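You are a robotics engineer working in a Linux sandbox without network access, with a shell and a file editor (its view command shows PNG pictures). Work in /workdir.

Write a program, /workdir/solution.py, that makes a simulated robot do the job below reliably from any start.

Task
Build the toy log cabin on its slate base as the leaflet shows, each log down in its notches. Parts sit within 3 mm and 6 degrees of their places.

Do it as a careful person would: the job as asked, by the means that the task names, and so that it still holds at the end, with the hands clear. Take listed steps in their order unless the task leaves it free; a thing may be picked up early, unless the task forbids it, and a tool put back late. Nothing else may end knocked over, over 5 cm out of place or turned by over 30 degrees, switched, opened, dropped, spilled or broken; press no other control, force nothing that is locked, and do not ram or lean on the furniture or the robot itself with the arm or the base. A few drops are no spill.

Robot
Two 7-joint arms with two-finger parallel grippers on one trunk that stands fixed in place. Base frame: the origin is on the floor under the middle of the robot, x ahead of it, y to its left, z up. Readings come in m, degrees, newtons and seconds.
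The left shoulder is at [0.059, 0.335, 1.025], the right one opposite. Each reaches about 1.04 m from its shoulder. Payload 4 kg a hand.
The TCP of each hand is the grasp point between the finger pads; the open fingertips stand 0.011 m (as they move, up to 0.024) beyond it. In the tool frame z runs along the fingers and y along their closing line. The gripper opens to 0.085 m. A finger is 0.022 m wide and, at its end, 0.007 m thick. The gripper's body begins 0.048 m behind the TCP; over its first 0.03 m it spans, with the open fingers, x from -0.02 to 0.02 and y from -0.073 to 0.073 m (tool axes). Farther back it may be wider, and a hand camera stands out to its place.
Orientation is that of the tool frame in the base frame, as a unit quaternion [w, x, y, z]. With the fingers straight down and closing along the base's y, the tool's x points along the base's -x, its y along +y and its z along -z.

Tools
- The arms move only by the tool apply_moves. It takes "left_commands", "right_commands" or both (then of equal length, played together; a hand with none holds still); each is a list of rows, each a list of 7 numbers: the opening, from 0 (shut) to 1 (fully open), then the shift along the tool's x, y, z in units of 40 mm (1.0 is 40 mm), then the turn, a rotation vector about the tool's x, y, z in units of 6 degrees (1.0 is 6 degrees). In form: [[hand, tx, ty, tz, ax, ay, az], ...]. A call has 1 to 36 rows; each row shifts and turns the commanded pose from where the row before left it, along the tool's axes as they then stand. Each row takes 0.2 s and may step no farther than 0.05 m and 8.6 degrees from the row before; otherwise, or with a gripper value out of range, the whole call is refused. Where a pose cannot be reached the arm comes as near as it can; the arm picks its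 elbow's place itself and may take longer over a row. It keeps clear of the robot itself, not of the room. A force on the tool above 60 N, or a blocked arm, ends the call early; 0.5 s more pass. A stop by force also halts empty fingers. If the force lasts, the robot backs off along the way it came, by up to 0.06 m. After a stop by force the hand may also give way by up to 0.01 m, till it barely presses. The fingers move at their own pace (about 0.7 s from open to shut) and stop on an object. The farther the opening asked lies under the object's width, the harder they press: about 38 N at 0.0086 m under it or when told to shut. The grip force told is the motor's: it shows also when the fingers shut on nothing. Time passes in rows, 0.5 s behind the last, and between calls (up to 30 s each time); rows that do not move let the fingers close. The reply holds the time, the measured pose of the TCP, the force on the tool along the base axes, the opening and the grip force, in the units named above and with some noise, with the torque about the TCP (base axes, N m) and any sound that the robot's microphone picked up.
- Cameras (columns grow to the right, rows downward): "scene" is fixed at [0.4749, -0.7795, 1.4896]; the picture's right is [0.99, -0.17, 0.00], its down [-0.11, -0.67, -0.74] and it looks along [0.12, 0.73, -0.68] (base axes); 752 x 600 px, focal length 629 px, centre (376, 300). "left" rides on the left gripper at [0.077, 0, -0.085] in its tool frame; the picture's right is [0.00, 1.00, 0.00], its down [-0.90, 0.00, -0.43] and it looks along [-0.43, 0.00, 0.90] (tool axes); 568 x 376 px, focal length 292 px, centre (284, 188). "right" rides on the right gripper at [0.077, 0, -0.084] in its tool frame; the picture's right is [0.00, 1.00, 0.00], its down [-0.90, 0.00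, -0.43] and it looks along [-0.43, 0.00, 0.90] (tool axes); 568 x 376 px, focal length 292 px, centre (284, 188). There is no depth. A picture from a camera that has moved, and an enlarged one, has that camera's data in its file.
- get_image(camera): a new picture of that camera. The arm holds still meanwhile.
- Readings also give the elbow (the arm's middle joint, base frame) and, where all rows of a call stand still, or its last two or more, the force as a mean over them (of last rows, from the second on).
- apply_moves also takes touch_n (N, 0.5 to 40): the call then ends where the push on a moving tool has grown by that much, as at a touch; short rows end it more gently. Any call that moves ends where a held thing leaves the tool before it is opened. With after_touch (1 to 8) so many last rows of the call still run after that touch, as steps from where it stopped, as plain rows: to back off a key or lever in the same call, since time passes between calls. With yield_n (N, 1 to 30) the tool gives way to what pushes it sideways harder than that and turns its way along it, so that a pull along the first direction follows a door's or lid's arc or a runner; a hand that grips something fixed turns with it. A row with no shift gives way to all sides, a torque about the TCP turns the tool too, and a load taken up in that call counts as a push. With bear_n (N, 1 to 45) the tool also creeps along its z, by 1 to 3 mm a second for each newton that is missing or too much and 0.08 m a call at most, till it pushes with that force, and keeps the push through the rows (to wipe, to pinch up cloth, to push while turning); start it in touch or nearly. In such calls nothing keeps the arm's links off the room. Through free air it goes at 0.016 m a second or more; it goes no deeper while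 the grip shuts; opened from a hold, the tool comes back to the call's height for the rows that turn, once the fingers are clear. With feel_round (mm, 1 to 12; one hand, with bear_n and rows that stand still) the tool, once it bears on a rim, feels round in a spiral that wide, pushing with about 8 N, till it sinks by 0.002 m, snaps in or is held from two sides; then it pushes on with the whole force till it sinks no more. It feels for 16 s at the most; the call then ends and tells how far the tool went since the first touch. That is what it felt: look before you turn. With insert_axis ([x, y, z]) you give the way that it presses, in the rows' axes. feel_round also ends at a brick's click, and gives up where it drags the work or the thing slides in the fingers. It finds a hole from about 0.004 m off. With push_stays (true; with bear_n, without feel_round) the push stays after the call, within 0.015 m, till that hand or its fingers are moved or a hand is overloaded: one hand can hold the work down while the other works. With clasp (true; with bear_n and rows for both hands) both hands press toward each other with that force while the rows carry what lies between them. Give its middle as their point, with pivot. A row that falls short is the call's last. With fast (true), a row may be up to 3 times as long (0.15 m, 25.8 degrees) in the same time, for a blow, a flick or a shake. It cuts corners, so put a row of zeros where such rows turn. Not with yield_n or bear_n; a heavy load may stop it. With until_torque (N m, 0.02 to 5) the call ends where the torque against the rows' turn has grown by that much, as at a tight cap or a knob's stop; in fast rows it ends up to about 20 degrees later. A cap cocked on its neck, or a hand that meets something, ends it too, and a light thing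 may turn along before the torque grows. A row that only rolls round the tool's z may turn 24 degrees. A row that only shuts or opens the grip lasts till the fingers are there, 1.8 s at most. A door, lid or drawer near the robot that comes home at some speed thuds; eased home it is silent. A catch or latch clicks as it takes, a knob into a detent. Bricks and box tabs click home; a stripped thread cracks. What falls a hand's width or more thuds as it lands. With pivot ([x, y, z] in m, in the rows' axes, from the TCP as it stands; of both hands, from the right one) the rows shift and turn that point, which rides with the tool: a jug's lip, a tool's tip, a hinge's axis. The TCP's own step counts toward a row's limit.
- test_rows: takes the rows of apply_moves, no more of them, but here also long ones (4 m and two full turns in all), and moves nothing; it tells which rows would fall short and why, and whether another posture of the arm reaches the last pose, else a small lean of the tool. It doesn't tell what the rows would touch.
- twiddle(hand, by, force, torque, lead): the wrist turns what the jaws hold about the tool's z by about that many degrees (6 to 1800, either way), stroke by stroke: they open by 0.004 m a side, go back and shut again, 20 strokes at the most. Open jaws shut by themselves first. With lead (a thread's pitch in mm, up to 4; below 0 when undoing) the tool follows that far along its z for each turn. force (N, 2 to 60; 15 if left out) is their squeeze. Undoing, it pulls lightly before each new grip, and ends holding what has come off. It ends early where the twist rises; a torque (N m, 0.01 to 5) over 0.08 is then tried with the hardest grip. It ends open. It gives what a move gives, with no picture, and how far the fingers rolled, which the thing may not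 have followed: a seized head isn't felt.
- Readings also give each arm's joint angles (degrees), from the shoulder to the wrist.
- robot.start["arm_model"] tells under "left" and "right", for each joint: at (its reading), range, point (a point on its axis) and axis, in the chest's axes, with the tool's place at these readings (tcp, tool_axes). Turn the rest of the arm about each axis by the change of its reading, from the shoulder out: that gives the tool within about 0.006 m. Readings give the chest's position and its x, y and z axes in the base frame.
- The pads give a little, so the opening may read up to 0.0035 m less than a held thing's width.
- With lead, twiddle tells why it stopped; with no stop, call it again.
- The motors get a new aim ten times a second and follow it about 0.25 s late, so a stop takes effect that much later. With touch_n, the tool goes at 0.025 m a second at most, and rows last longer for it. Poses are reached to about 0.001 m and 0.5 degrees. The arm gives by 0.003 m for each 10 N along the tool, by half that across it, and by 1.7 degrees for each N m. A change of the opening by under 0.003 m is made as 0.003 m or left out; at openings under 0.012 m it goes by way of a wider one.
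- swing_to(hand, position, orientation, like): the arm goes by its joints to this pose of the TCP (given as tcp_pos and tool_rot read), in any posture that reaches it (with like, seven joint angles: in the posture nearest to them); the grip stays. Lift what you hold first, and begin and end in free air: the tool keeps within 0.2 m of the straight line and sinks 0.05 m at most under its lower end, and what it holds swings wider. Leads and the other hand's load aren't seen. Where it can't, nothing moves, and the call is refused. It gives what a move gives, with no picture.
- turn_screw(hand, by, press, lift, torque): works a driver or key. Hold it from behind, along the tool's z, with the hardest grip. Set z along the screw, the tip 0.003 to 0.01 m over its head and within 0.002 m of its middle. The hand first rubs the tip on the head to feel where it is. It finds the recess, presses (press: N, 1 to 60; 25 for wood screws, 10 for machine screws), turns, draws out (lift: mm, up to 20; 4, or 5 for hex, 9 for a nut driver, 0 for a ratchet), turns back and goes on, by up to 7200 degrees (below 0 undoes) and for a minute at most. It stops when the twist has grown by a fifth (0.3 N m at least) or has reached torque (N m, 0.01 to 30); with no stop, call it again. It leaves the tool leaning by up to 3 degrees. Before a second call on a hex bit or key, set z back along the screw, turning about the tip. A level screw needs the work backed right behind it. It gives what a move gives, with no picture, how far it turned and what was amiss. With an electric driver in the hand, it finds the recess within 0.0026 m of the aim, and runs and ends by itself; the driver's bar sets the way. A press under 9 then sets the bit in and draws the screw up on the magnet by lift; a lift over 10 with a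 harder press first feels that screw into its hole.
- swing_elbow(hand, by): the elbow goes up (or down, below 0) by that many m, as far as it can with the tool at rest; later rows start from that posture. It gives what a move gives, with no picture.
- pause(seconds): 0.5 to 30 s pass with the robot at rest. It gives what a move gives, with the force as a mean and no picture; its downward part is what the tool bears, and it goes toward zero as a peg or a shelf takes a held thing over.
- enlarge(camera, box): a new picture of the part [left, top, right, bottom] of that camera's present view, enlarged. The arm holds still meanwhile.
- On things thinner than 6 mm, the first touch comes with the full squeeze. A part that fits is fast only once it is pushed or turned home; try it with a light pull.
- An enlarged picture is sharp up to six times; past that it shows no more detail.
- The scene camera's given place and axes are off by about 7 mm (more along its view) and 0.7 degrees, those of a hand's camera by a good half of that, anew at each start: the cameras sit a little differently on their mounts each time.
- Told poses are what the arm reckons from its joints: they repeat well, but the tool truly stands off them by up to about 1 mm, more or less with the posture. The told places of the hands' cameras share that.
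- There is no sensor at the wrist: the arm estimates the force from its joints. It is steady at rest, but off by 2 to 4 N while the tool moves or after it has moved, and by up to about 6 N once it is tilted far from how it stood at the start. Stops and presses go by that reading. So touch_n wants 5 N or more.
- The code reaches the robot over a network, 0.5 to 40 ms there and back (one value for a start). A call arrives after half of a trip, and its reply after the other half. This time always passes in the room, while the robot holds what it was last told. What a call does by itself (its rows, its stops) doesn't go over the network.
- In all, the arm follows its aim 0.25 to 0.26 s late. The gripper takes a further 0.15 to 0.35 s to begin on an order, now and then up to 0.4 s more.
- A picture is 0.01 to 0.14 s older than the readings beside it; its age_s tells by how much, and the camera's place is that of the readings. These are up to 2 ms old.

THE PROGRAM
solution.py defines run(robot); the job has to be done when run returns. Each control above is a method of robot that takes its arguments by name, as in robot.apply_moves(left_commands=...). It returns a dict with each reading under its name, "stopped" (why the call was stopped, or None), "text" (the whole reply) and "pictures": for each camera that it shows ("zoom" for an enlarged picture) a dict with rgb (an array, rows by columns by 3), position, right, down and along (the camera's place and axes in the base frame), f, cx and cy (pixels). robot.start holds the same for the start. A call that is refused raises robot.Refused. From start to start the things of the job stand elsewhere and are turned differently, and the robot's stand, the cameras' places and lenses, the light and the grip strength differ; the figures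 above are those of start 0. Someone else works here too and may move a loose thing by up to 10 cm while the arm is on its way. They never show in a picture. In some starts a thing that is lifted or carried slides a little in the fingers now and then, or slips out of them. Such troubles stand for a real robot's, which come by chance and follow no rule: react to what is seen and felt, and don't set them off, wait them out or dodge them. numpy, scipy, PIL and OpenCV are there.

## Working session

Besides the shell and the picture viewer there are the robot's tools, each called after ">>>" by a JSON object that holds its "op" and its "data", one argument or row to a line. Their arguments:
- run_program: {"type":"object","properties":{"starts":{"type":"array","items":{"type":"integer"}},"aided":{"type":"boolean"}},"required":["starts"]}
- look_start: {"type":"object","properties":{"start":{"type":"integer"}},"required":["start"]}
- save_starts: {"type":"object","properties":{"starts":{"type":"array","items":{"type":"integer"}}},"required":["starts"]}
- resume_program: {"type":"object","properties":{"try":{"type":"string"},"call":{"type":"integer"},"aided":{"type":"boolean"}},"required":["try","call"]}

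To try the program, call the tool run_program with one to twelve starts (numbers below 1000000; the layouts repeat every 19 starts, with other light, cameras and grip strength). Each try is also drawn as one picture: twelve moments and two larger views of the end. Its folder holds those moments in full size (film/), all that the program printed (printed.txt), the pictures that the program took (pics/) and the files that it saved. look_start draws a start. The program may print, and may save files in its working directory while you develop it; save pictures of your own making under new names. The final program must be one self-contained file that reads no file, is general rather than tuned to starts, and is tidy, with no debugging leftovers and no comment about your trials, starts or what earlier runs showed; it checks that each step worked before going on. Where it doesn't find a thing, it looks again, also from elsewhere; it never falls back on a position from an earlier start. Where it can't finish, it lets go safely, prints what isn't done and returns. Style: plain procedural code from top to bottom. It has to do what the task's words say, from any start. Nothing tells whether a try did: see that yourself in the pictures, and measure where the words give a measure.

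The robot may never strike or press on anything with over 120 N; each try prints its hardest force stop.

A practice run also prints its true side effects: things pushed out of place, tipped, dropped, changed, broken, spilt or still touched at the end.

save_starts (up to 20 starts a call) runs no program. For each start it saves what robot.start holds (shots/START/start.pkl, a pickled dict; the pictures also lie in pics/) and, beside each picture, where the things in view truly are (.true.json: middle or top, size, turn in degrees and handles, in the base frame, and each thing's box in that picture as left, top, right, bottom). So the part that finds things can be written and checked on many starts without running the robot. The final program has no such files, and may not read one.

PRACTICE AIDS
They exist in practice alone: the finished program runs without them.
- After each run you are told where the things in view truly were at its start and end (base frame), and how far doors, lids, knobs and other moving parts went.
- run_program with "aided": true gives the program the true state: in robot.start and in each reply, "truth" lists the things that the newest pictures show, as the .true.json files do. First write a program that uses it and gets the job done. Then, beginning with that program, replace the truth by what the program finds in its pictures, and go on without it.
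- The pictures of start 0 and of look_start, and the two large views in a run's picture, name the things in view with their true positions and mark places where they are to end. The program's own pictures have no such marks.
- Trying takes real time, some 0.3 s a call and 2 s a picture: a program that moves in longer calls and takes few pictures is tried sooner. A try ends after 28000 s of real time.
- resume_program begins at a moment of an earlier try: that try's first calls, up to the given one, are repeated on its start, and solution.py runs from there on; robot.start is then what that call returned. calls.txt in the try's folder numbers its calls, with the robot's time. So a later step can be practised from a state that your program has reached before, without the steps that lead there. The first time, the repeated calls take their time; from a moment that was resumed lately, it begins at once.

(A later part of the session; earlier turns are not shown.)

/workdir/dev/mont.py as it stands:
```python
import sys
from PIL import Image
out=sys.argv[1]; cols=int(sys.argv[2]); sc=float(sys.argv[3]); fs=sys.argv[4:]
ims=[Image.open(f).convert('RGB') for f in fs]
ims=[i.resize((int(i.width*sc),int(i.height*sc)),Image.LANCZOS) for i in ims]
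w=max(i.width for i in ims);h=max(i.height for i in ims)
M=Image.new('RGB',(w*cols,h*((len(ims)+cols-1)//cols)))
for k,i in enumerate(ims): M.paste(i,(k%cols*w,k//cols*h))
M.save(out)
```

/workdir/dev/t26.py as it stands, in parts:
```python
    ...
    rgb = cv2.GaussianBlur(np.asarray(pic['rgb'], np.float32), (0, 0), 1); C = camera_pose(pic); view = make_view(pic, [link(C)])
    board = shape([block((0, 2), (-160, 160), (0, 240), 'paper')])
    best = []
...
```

View /workdir/dev/m.png

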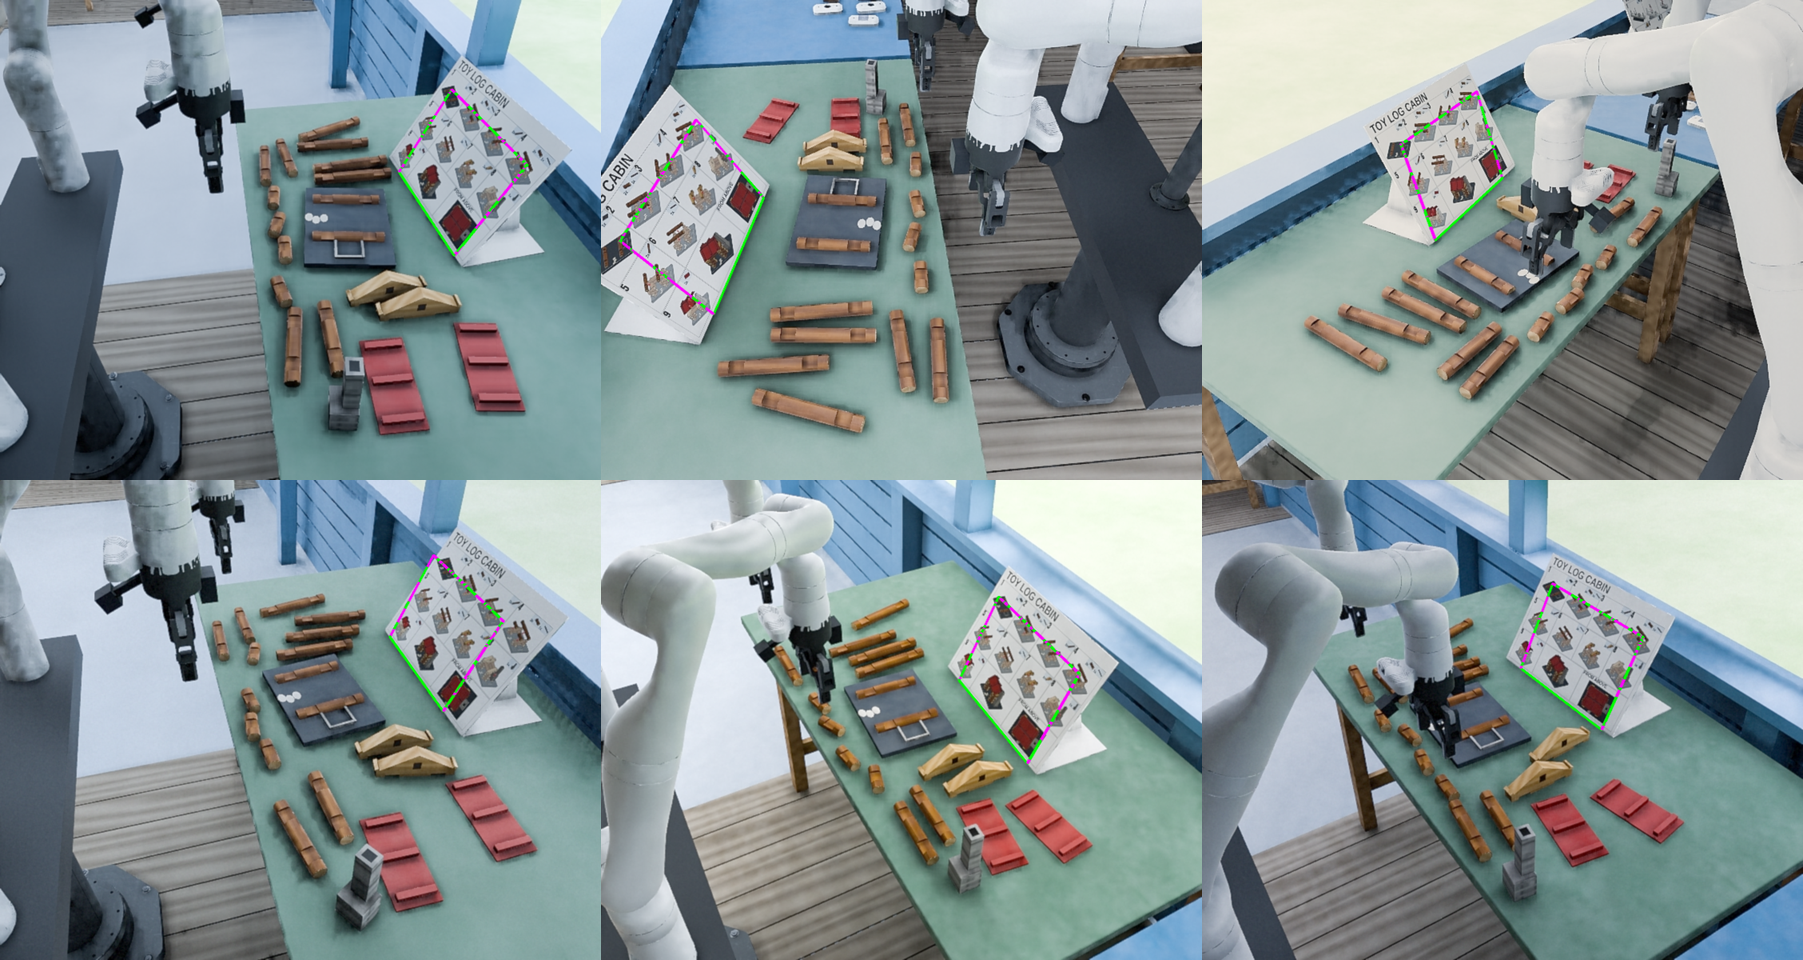

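```bash
cd /workdir && sed -i 's/(-160, 160), (0, 240)/(-205, 205), (0, 295)/' dev/t26.py && python3 dev/t26.py; ls runs/016_start2/pics | head -30; python3 dev/mont.py dev/m.png 4 0.75 dev/l[0-3].png; python3 dev/mont.py dev/m2.png 4 0.8 $(ls runs/016_start2/pics/*.png | grep -v scene | sed -n 1,14p)
```

```text
0 0.61 [933.8 164.2 697.0 -0.0 -0.0 2.6] 0 28.3 -0.0] ([0.71, 0.047, 0.754], -100.0)
1 0.55 [942.1 40.8 755.9 -0.0 0.0 -2.2] 0 25.0 -0.0] ([0.718, 0.01, 0.754], -99.0)
2 0.57 [943.6 -62.3 725.0 0.0 0.0 8.1] .0 53.7 0.0] ([0.709, 0.046, 0.754], -96.0)
3 0.60 [938.4 68.2 759.9 0.0 0.0 -0.1] 0 -1.2 -0.0] ([0.704, 0.043, 0.754], -84.0)
4 0.67 [901.5 -3.1 736.9 -0.0 0.0 -3.8] 0 37.5 -0.0] ([0.703, 0.054, 0.754], -95.0)
5 0.91 [921.5 22.9 748.6 -0.0 -0.0 4.1] 0 30.1 -0.0] ([0.71, 0.056, 0.754], -93.0)
6 0.58 [901.3 42.0 760.6 -0.0 -0.0 12.9] 0 30.0 -0.0] ([0.717, 0.035, 0.754], -101.0)
7 0.38 [861.1 -50.4 751.4 -0.0 0.0 -0.1] 0 40.0 -0.0] ([0.763, 0.029, 0.754], -71.0)
8 0.57 [894.2 34.8 743.4 0.0 0.0 0.7] .0 29.8 0.0] ([0.721, 0.052, 0.754], -96.0)
9 0.53 [924.4 29.2 743.2 0.0 -0.0 6.3] .0 17.4 0.0] ([0.703, 0.011, 0.754], -94.0)
10 0.62 [963.9 32.0 681.9 -0.0 -0.0 -7.3] 0 28.7 -0.0] ([0.723, 0.042, 0.754], -74.0)
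11 0.84 [910.1 79.5 760.2 0.0 0.0 5.9] .0 30.1 0.0] ([0.748, 0.04, 0.754], -85.0)
12 0.54 [925.0 22.8 696.0 0.0 -0.0 -1.5] .0 29.6 0.0] ([0.758, 0.036, 0.754], -106.0)
13 0.65 [949.3 70.7 694.5 -0.0 -0.0 3.4] 0 26.0 -0.0] ([0.701, 0.048, 0.754], -94.0)
14 0.58 [799.1 10.4 772.1 0.0 -0.0 1.4] .0 24.9 0.0] ([0.703, 0.057, 0.754], -89.0)
15 0.50 [847.0 72.5 717.5 -0.0 -0.0 -10.4] 0 30.2 -0.0] ([0.757, 0.009, 0.754], -88.0)
16 0.87 [857.3 96.1 774.5 -0.0 0.0 -2.2] 0 31.5 -0.0] ([0.703, 0.009, 0.754], -95.0)
17 0.47 [855.7 -24.7 750.0 0.0 0.0 12.4] .0 30.3 0.0] ([0.732, 0.035, 0.754], -78.0)
18 0.50 [971.4 113.8 740.9 0.0 0.0 3.8] .0 7.2 -0.0] ([0.718, 0.055, 0.754], -91.0)
000_left.json
000_left.png
000_right.json
000_right.png
000_scene.json
000_scene.png
005_left.json
005_left.png
007_left.json
007_left.png
010_left.json
010_left.png
012_left.json
012_left.png
016_right.json
016_right.png
019_right.json
019_right.png
021_right.json
021_right.png
024_right.json
024_right.png
027_right.json
027_right.png
030_right.json
030_right.png
034_left.json
034_left.png
037_left.json
037_left.png
```

View /workdir/dev/m.png

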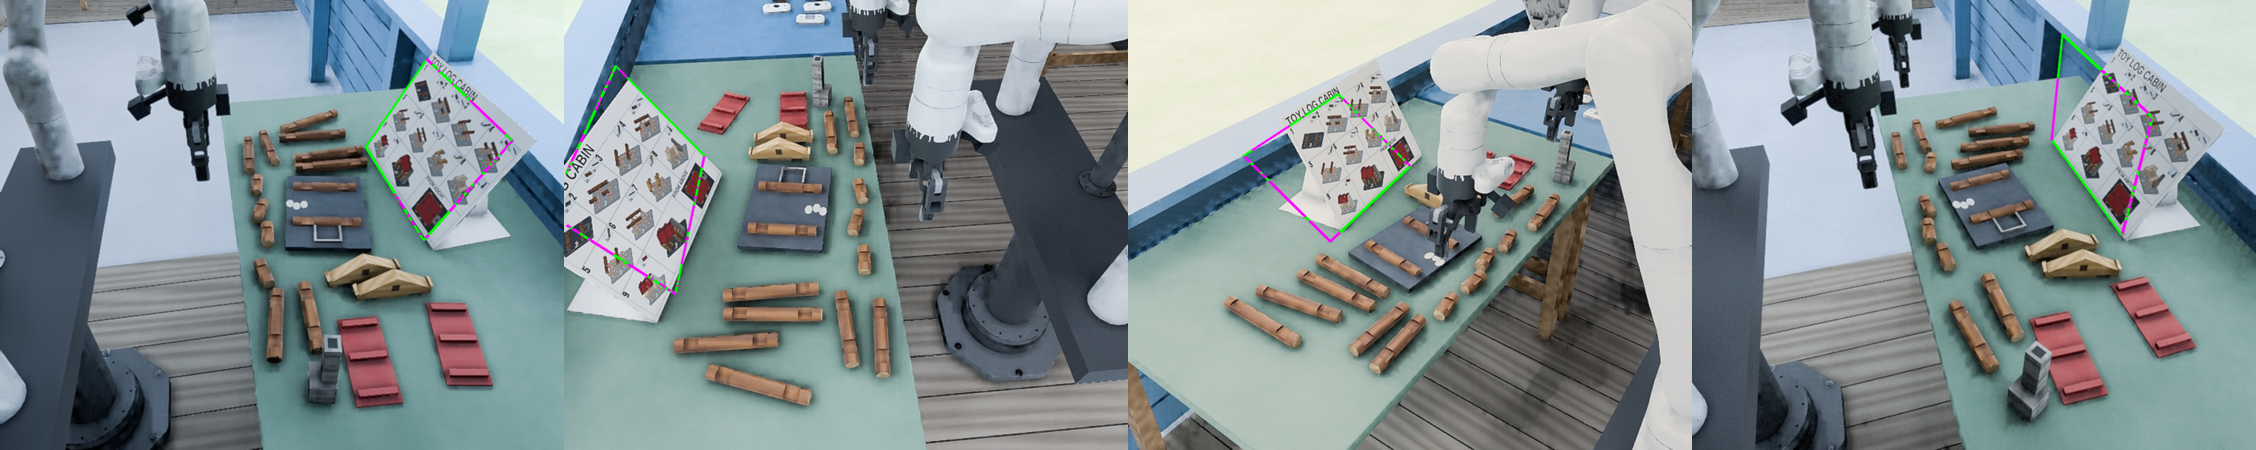

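View /workdir/dev/m2.png

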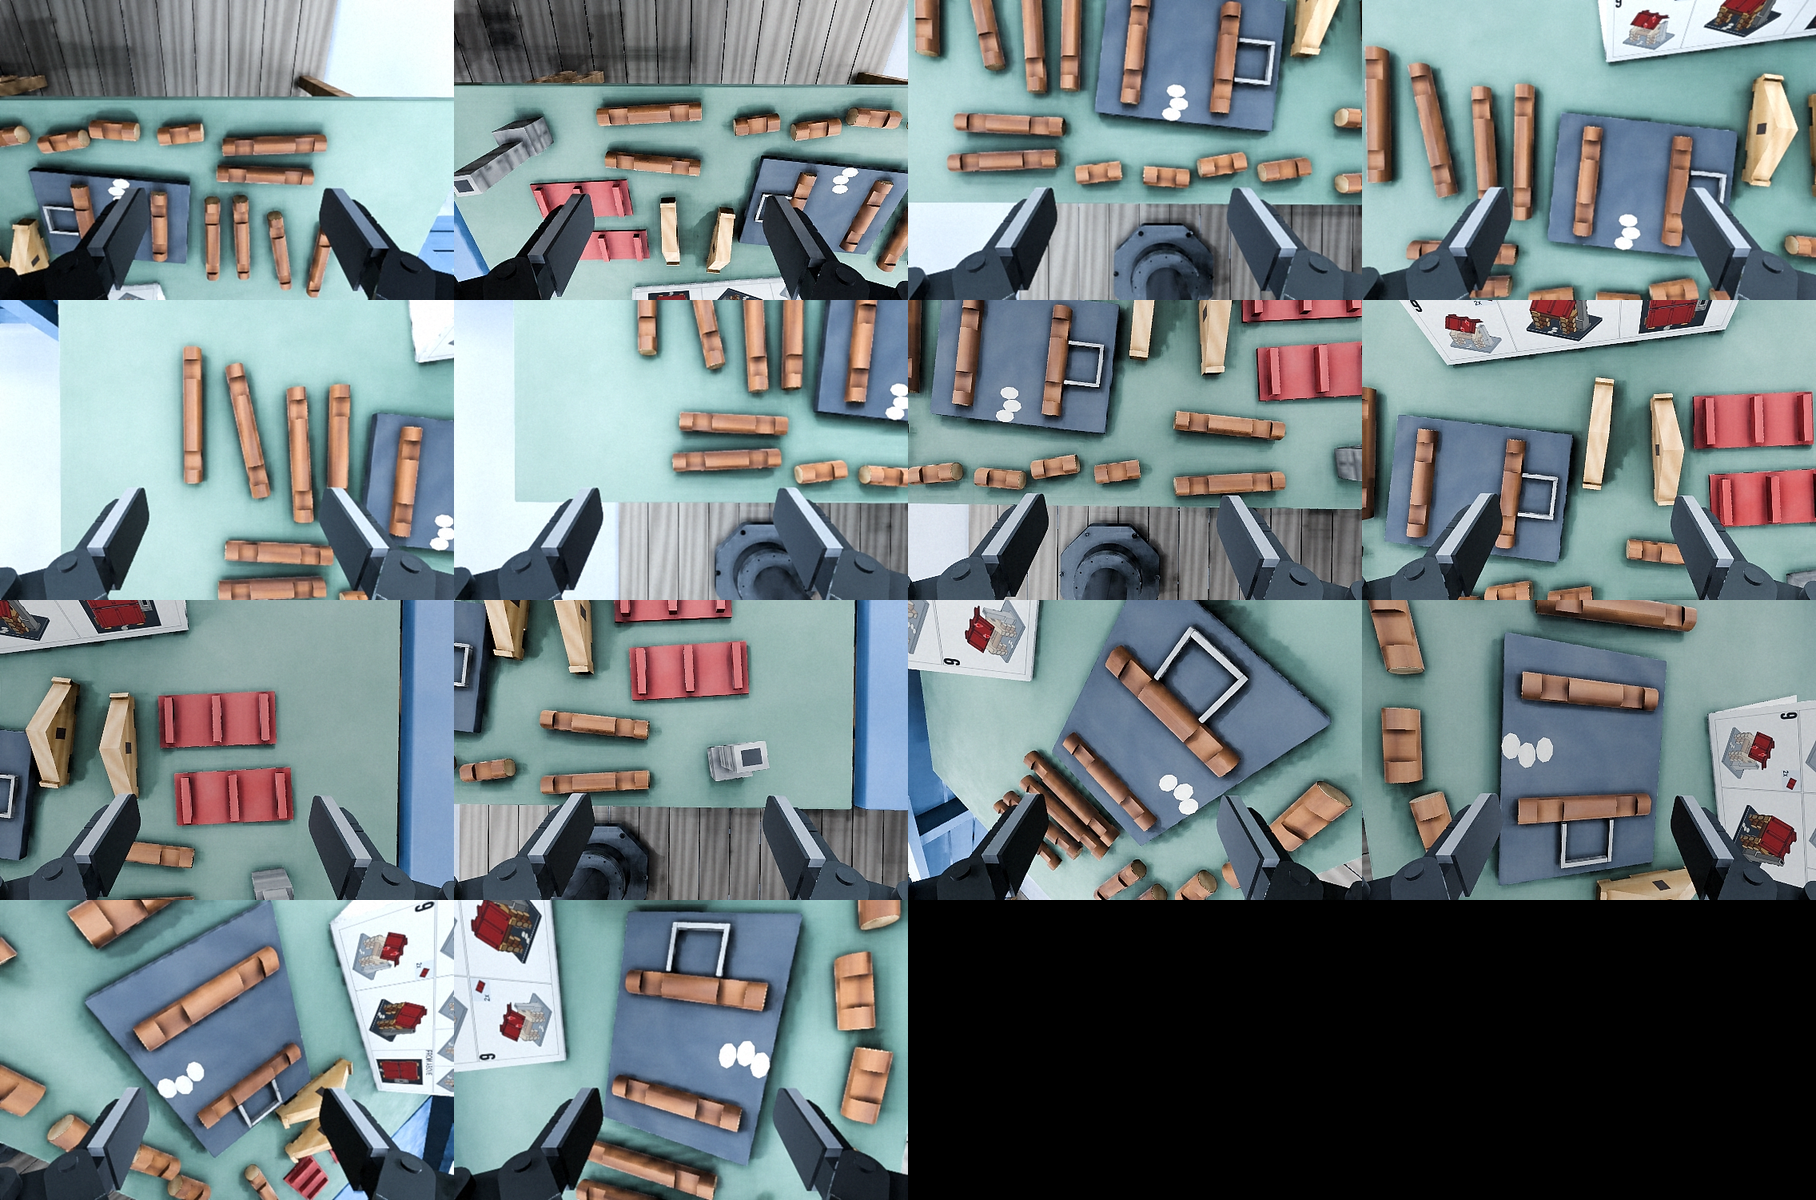

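```bash
cd /workdir && python3 - <<'EOF'
import re,glob,numpy as np
np.set_printoptions(suppress=True,precision=2)
for d in sorted(glob.glob('runs/016_*')):
    v=[list(map(float,m.split())) for m in re.findall(r'(?:pre|load) .*tool \[([^\]]*)\]',open(d+'/notes.txt').read())][:30]
    v=np.array(v); print(d, v.mean(0), v.std(0))
EOF
cat dev/brief.sh; dev/brief.sh 016_start10 | cut -c1-170 | head -24
```

```text
runs/016_start1 [-0.14 -0.16  0.24  0.01 -0.03 -0.02] [0.41 0.28 0.24 0.05 0.06 0.06]
runs/016_start10 [-0.07  0.12 -0.12  0.03 -0.02  0.01] [0.19 0.27 0.23 0.06 0.07 0.04]
runs/016_start11 [ 0.09  0.03  0.17 -0.01 -0.04  0.  ] [0.54 0.66 0.44 0.08 0.05 0.06]
runs/016_start12 [-0.31  0.05 -0.07 -0.02 -0.02 -0.02] [0.35 0.29 0.25 0.04 0.05 0.06]
runs/016_start13 [-0.15  0.21 -0.04  0.   -0.04 -0.04] [0.53 0.42 0.45 0.08 0.08 0.07]
runs/016_start14 [-0.21  0.19  0.19  0.02 -0.03  0.  ] [0.3  0.46 0.29 0.09 0.06 0.05]
runs/016_start15 [-0.18  0.26  0.09  0.01 -0.03 -0.01] [0.32 0.44 0.33 0.06 0.06 0.04]
runs/016_start16 [-0.06  0.09  0.02 -0.01 -0.03 -0.02] [0.63 0.7  0.46 0.06 0.05 0.04]
runs/016_start2 [-0.17  0.18  0.35 -0.03 -0.01 -0.  ] [0.77 0.82 0.49 0.06 0.06 0.02]
runs/016_start5 [ 0.34 -0.32  0.27 -0.01 -0.04 -0.03] [0.51 0.32 0.31 0.05 0.05 0.05]
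runs/016_start7 [-0.17 -0.07 -0.15  0.   -0.01  0.  ] [0.29 0.3  0.31 0.06 0.05 0.04]
runs/016_start8 [-0.2  -0.05  0.11  0.02 -0.03 -0.02] [0.64 0.45 0.25 0.06 0.05 0.05]
#!/bin/bash
# brief.sh run: only the unusual notes
python3 - "$@" <<'P'
import sys,re
for run in sys.argv[1:]:
    print('==',run)
    plan='';shown=False;last=None
    for l in open('runs/%s/notes.txt'%run):
        l=l.rstrip(); w=l.split()
        if len(w)<2 or w[1].startswith('~'): continue
        tag=w[1]; odd=False
        if tag=='PLAN':
            name=re.match(r'\s*\d+ PLAN ([a-z ]+)',l).group(1).replace(' left ',' L ',0)
            plan=' '.join(w[:7]); shown=False
            if '[' not in l: odd=True
        if tag in('stopped','LOST','SOUND','blocked','END','AMISS','MOVED','STRAY','FINAL','AGAIN','NO','ASIDE'): odd=True
        if tag=='survey' : odd=int(w[0])>90
        if tag=='pre': odd=float(w[2])<0.75
        if tag=='load':
            g=[float(x) for x in re.search(r'grip \[(.*?)\]',l).group(1).split()]
            odd=int(w[2])>1 or float(w[3])<0.7 or float(w[4])<0.7 or max(map(abs,g[:3]))>6 or max(map(abs,g[3:]))>5
        if tag=='seat':
            g=[float(x) for x in re.search(r'\[(.*?)\]',l).group(1).split()]
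            odd=sum(x*x for x in g[:3])**.5>2
        if tag=='confirm': odd=float(w[2])<0.7
        if odd:
            if not shown and tag!='PLAN' and tag not in('survey','END'): print(plan); shown=True
            print('   ',l[:150])
P
== 016_start10
97 PLAN lower left stub log left
     102 pre 0.00 tool [0.2 0.2 0.1 0.0 -0.1 0.0] part [-0.0 -0.1 -0.0 0.0 0.0 -0.0] #5
     151 survey {} 0.7404
322 PLAN upper right stub log right
     351 AMISS upper right stub log
     404 survey {} 0.7402
404 PLAN upper right stub log right
     432 AMISS upper right stub log
     483 survey {} 0.7401
511 PLAN upper left short log left
     532 load 29 0.76 0.91 tool [0.1 -0.1 0.1 0.1 -0.0 0.0] grip [-0.1 -0.1 -0.0 0.4 0.9 0.5] #43
729 PLAN back roof right 5.7 [6.
     762 seat back roof [2.3 0.9 0.6 -0.3 -0.3 0.4] worst 1.34
     762 AMISS back roof
     817 AMISS right gable [3.0 1.5 0.1 -0.0 -0.0 0.3] #75
     817 AMISS top back long log [-0.9 2.0 0.0 -0.0 -0.1 0.5] #76
     817 AMISS lower back long log [-0.7 0.9 -0.0 0.0 -0.0 0.3] #77
     817 survey {'long log': 3, 'short log': 3} 0.7404
     853 STRAY long log [ 0.38  0.33  0.31  0.31 -0.8  -0.74  0.45] 0.51 [765.6 71.8 784.3 -103.8 76.9 -30.7] #78
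     871 STRAY long log [ 0.21  0.3   0.32  0.28  0.35 -0.78  0.43] 0.56 [765.3 71.6 785.0 128.0 -90.0 -24.3] #79
     888 STRAY long log [ 0.22  0.2  -0.77  0.32 -0.78  0.29 -0.54] 0.27 [737.4 59.1 831.8 -127.6 30.5 69.8] #80
     907 STRAY long log [-0.78  0.22 -0.81 -0.79 -0.74  0.22  0.43] 0.51 [764.7 71.5 786.4 -99.8 72.0 -40.3] #81
     922 stopped stopped in row 20 (left hand): the force on the tool passed its limit at 94 N (the readings are from after the stop); the commanded pose 
```

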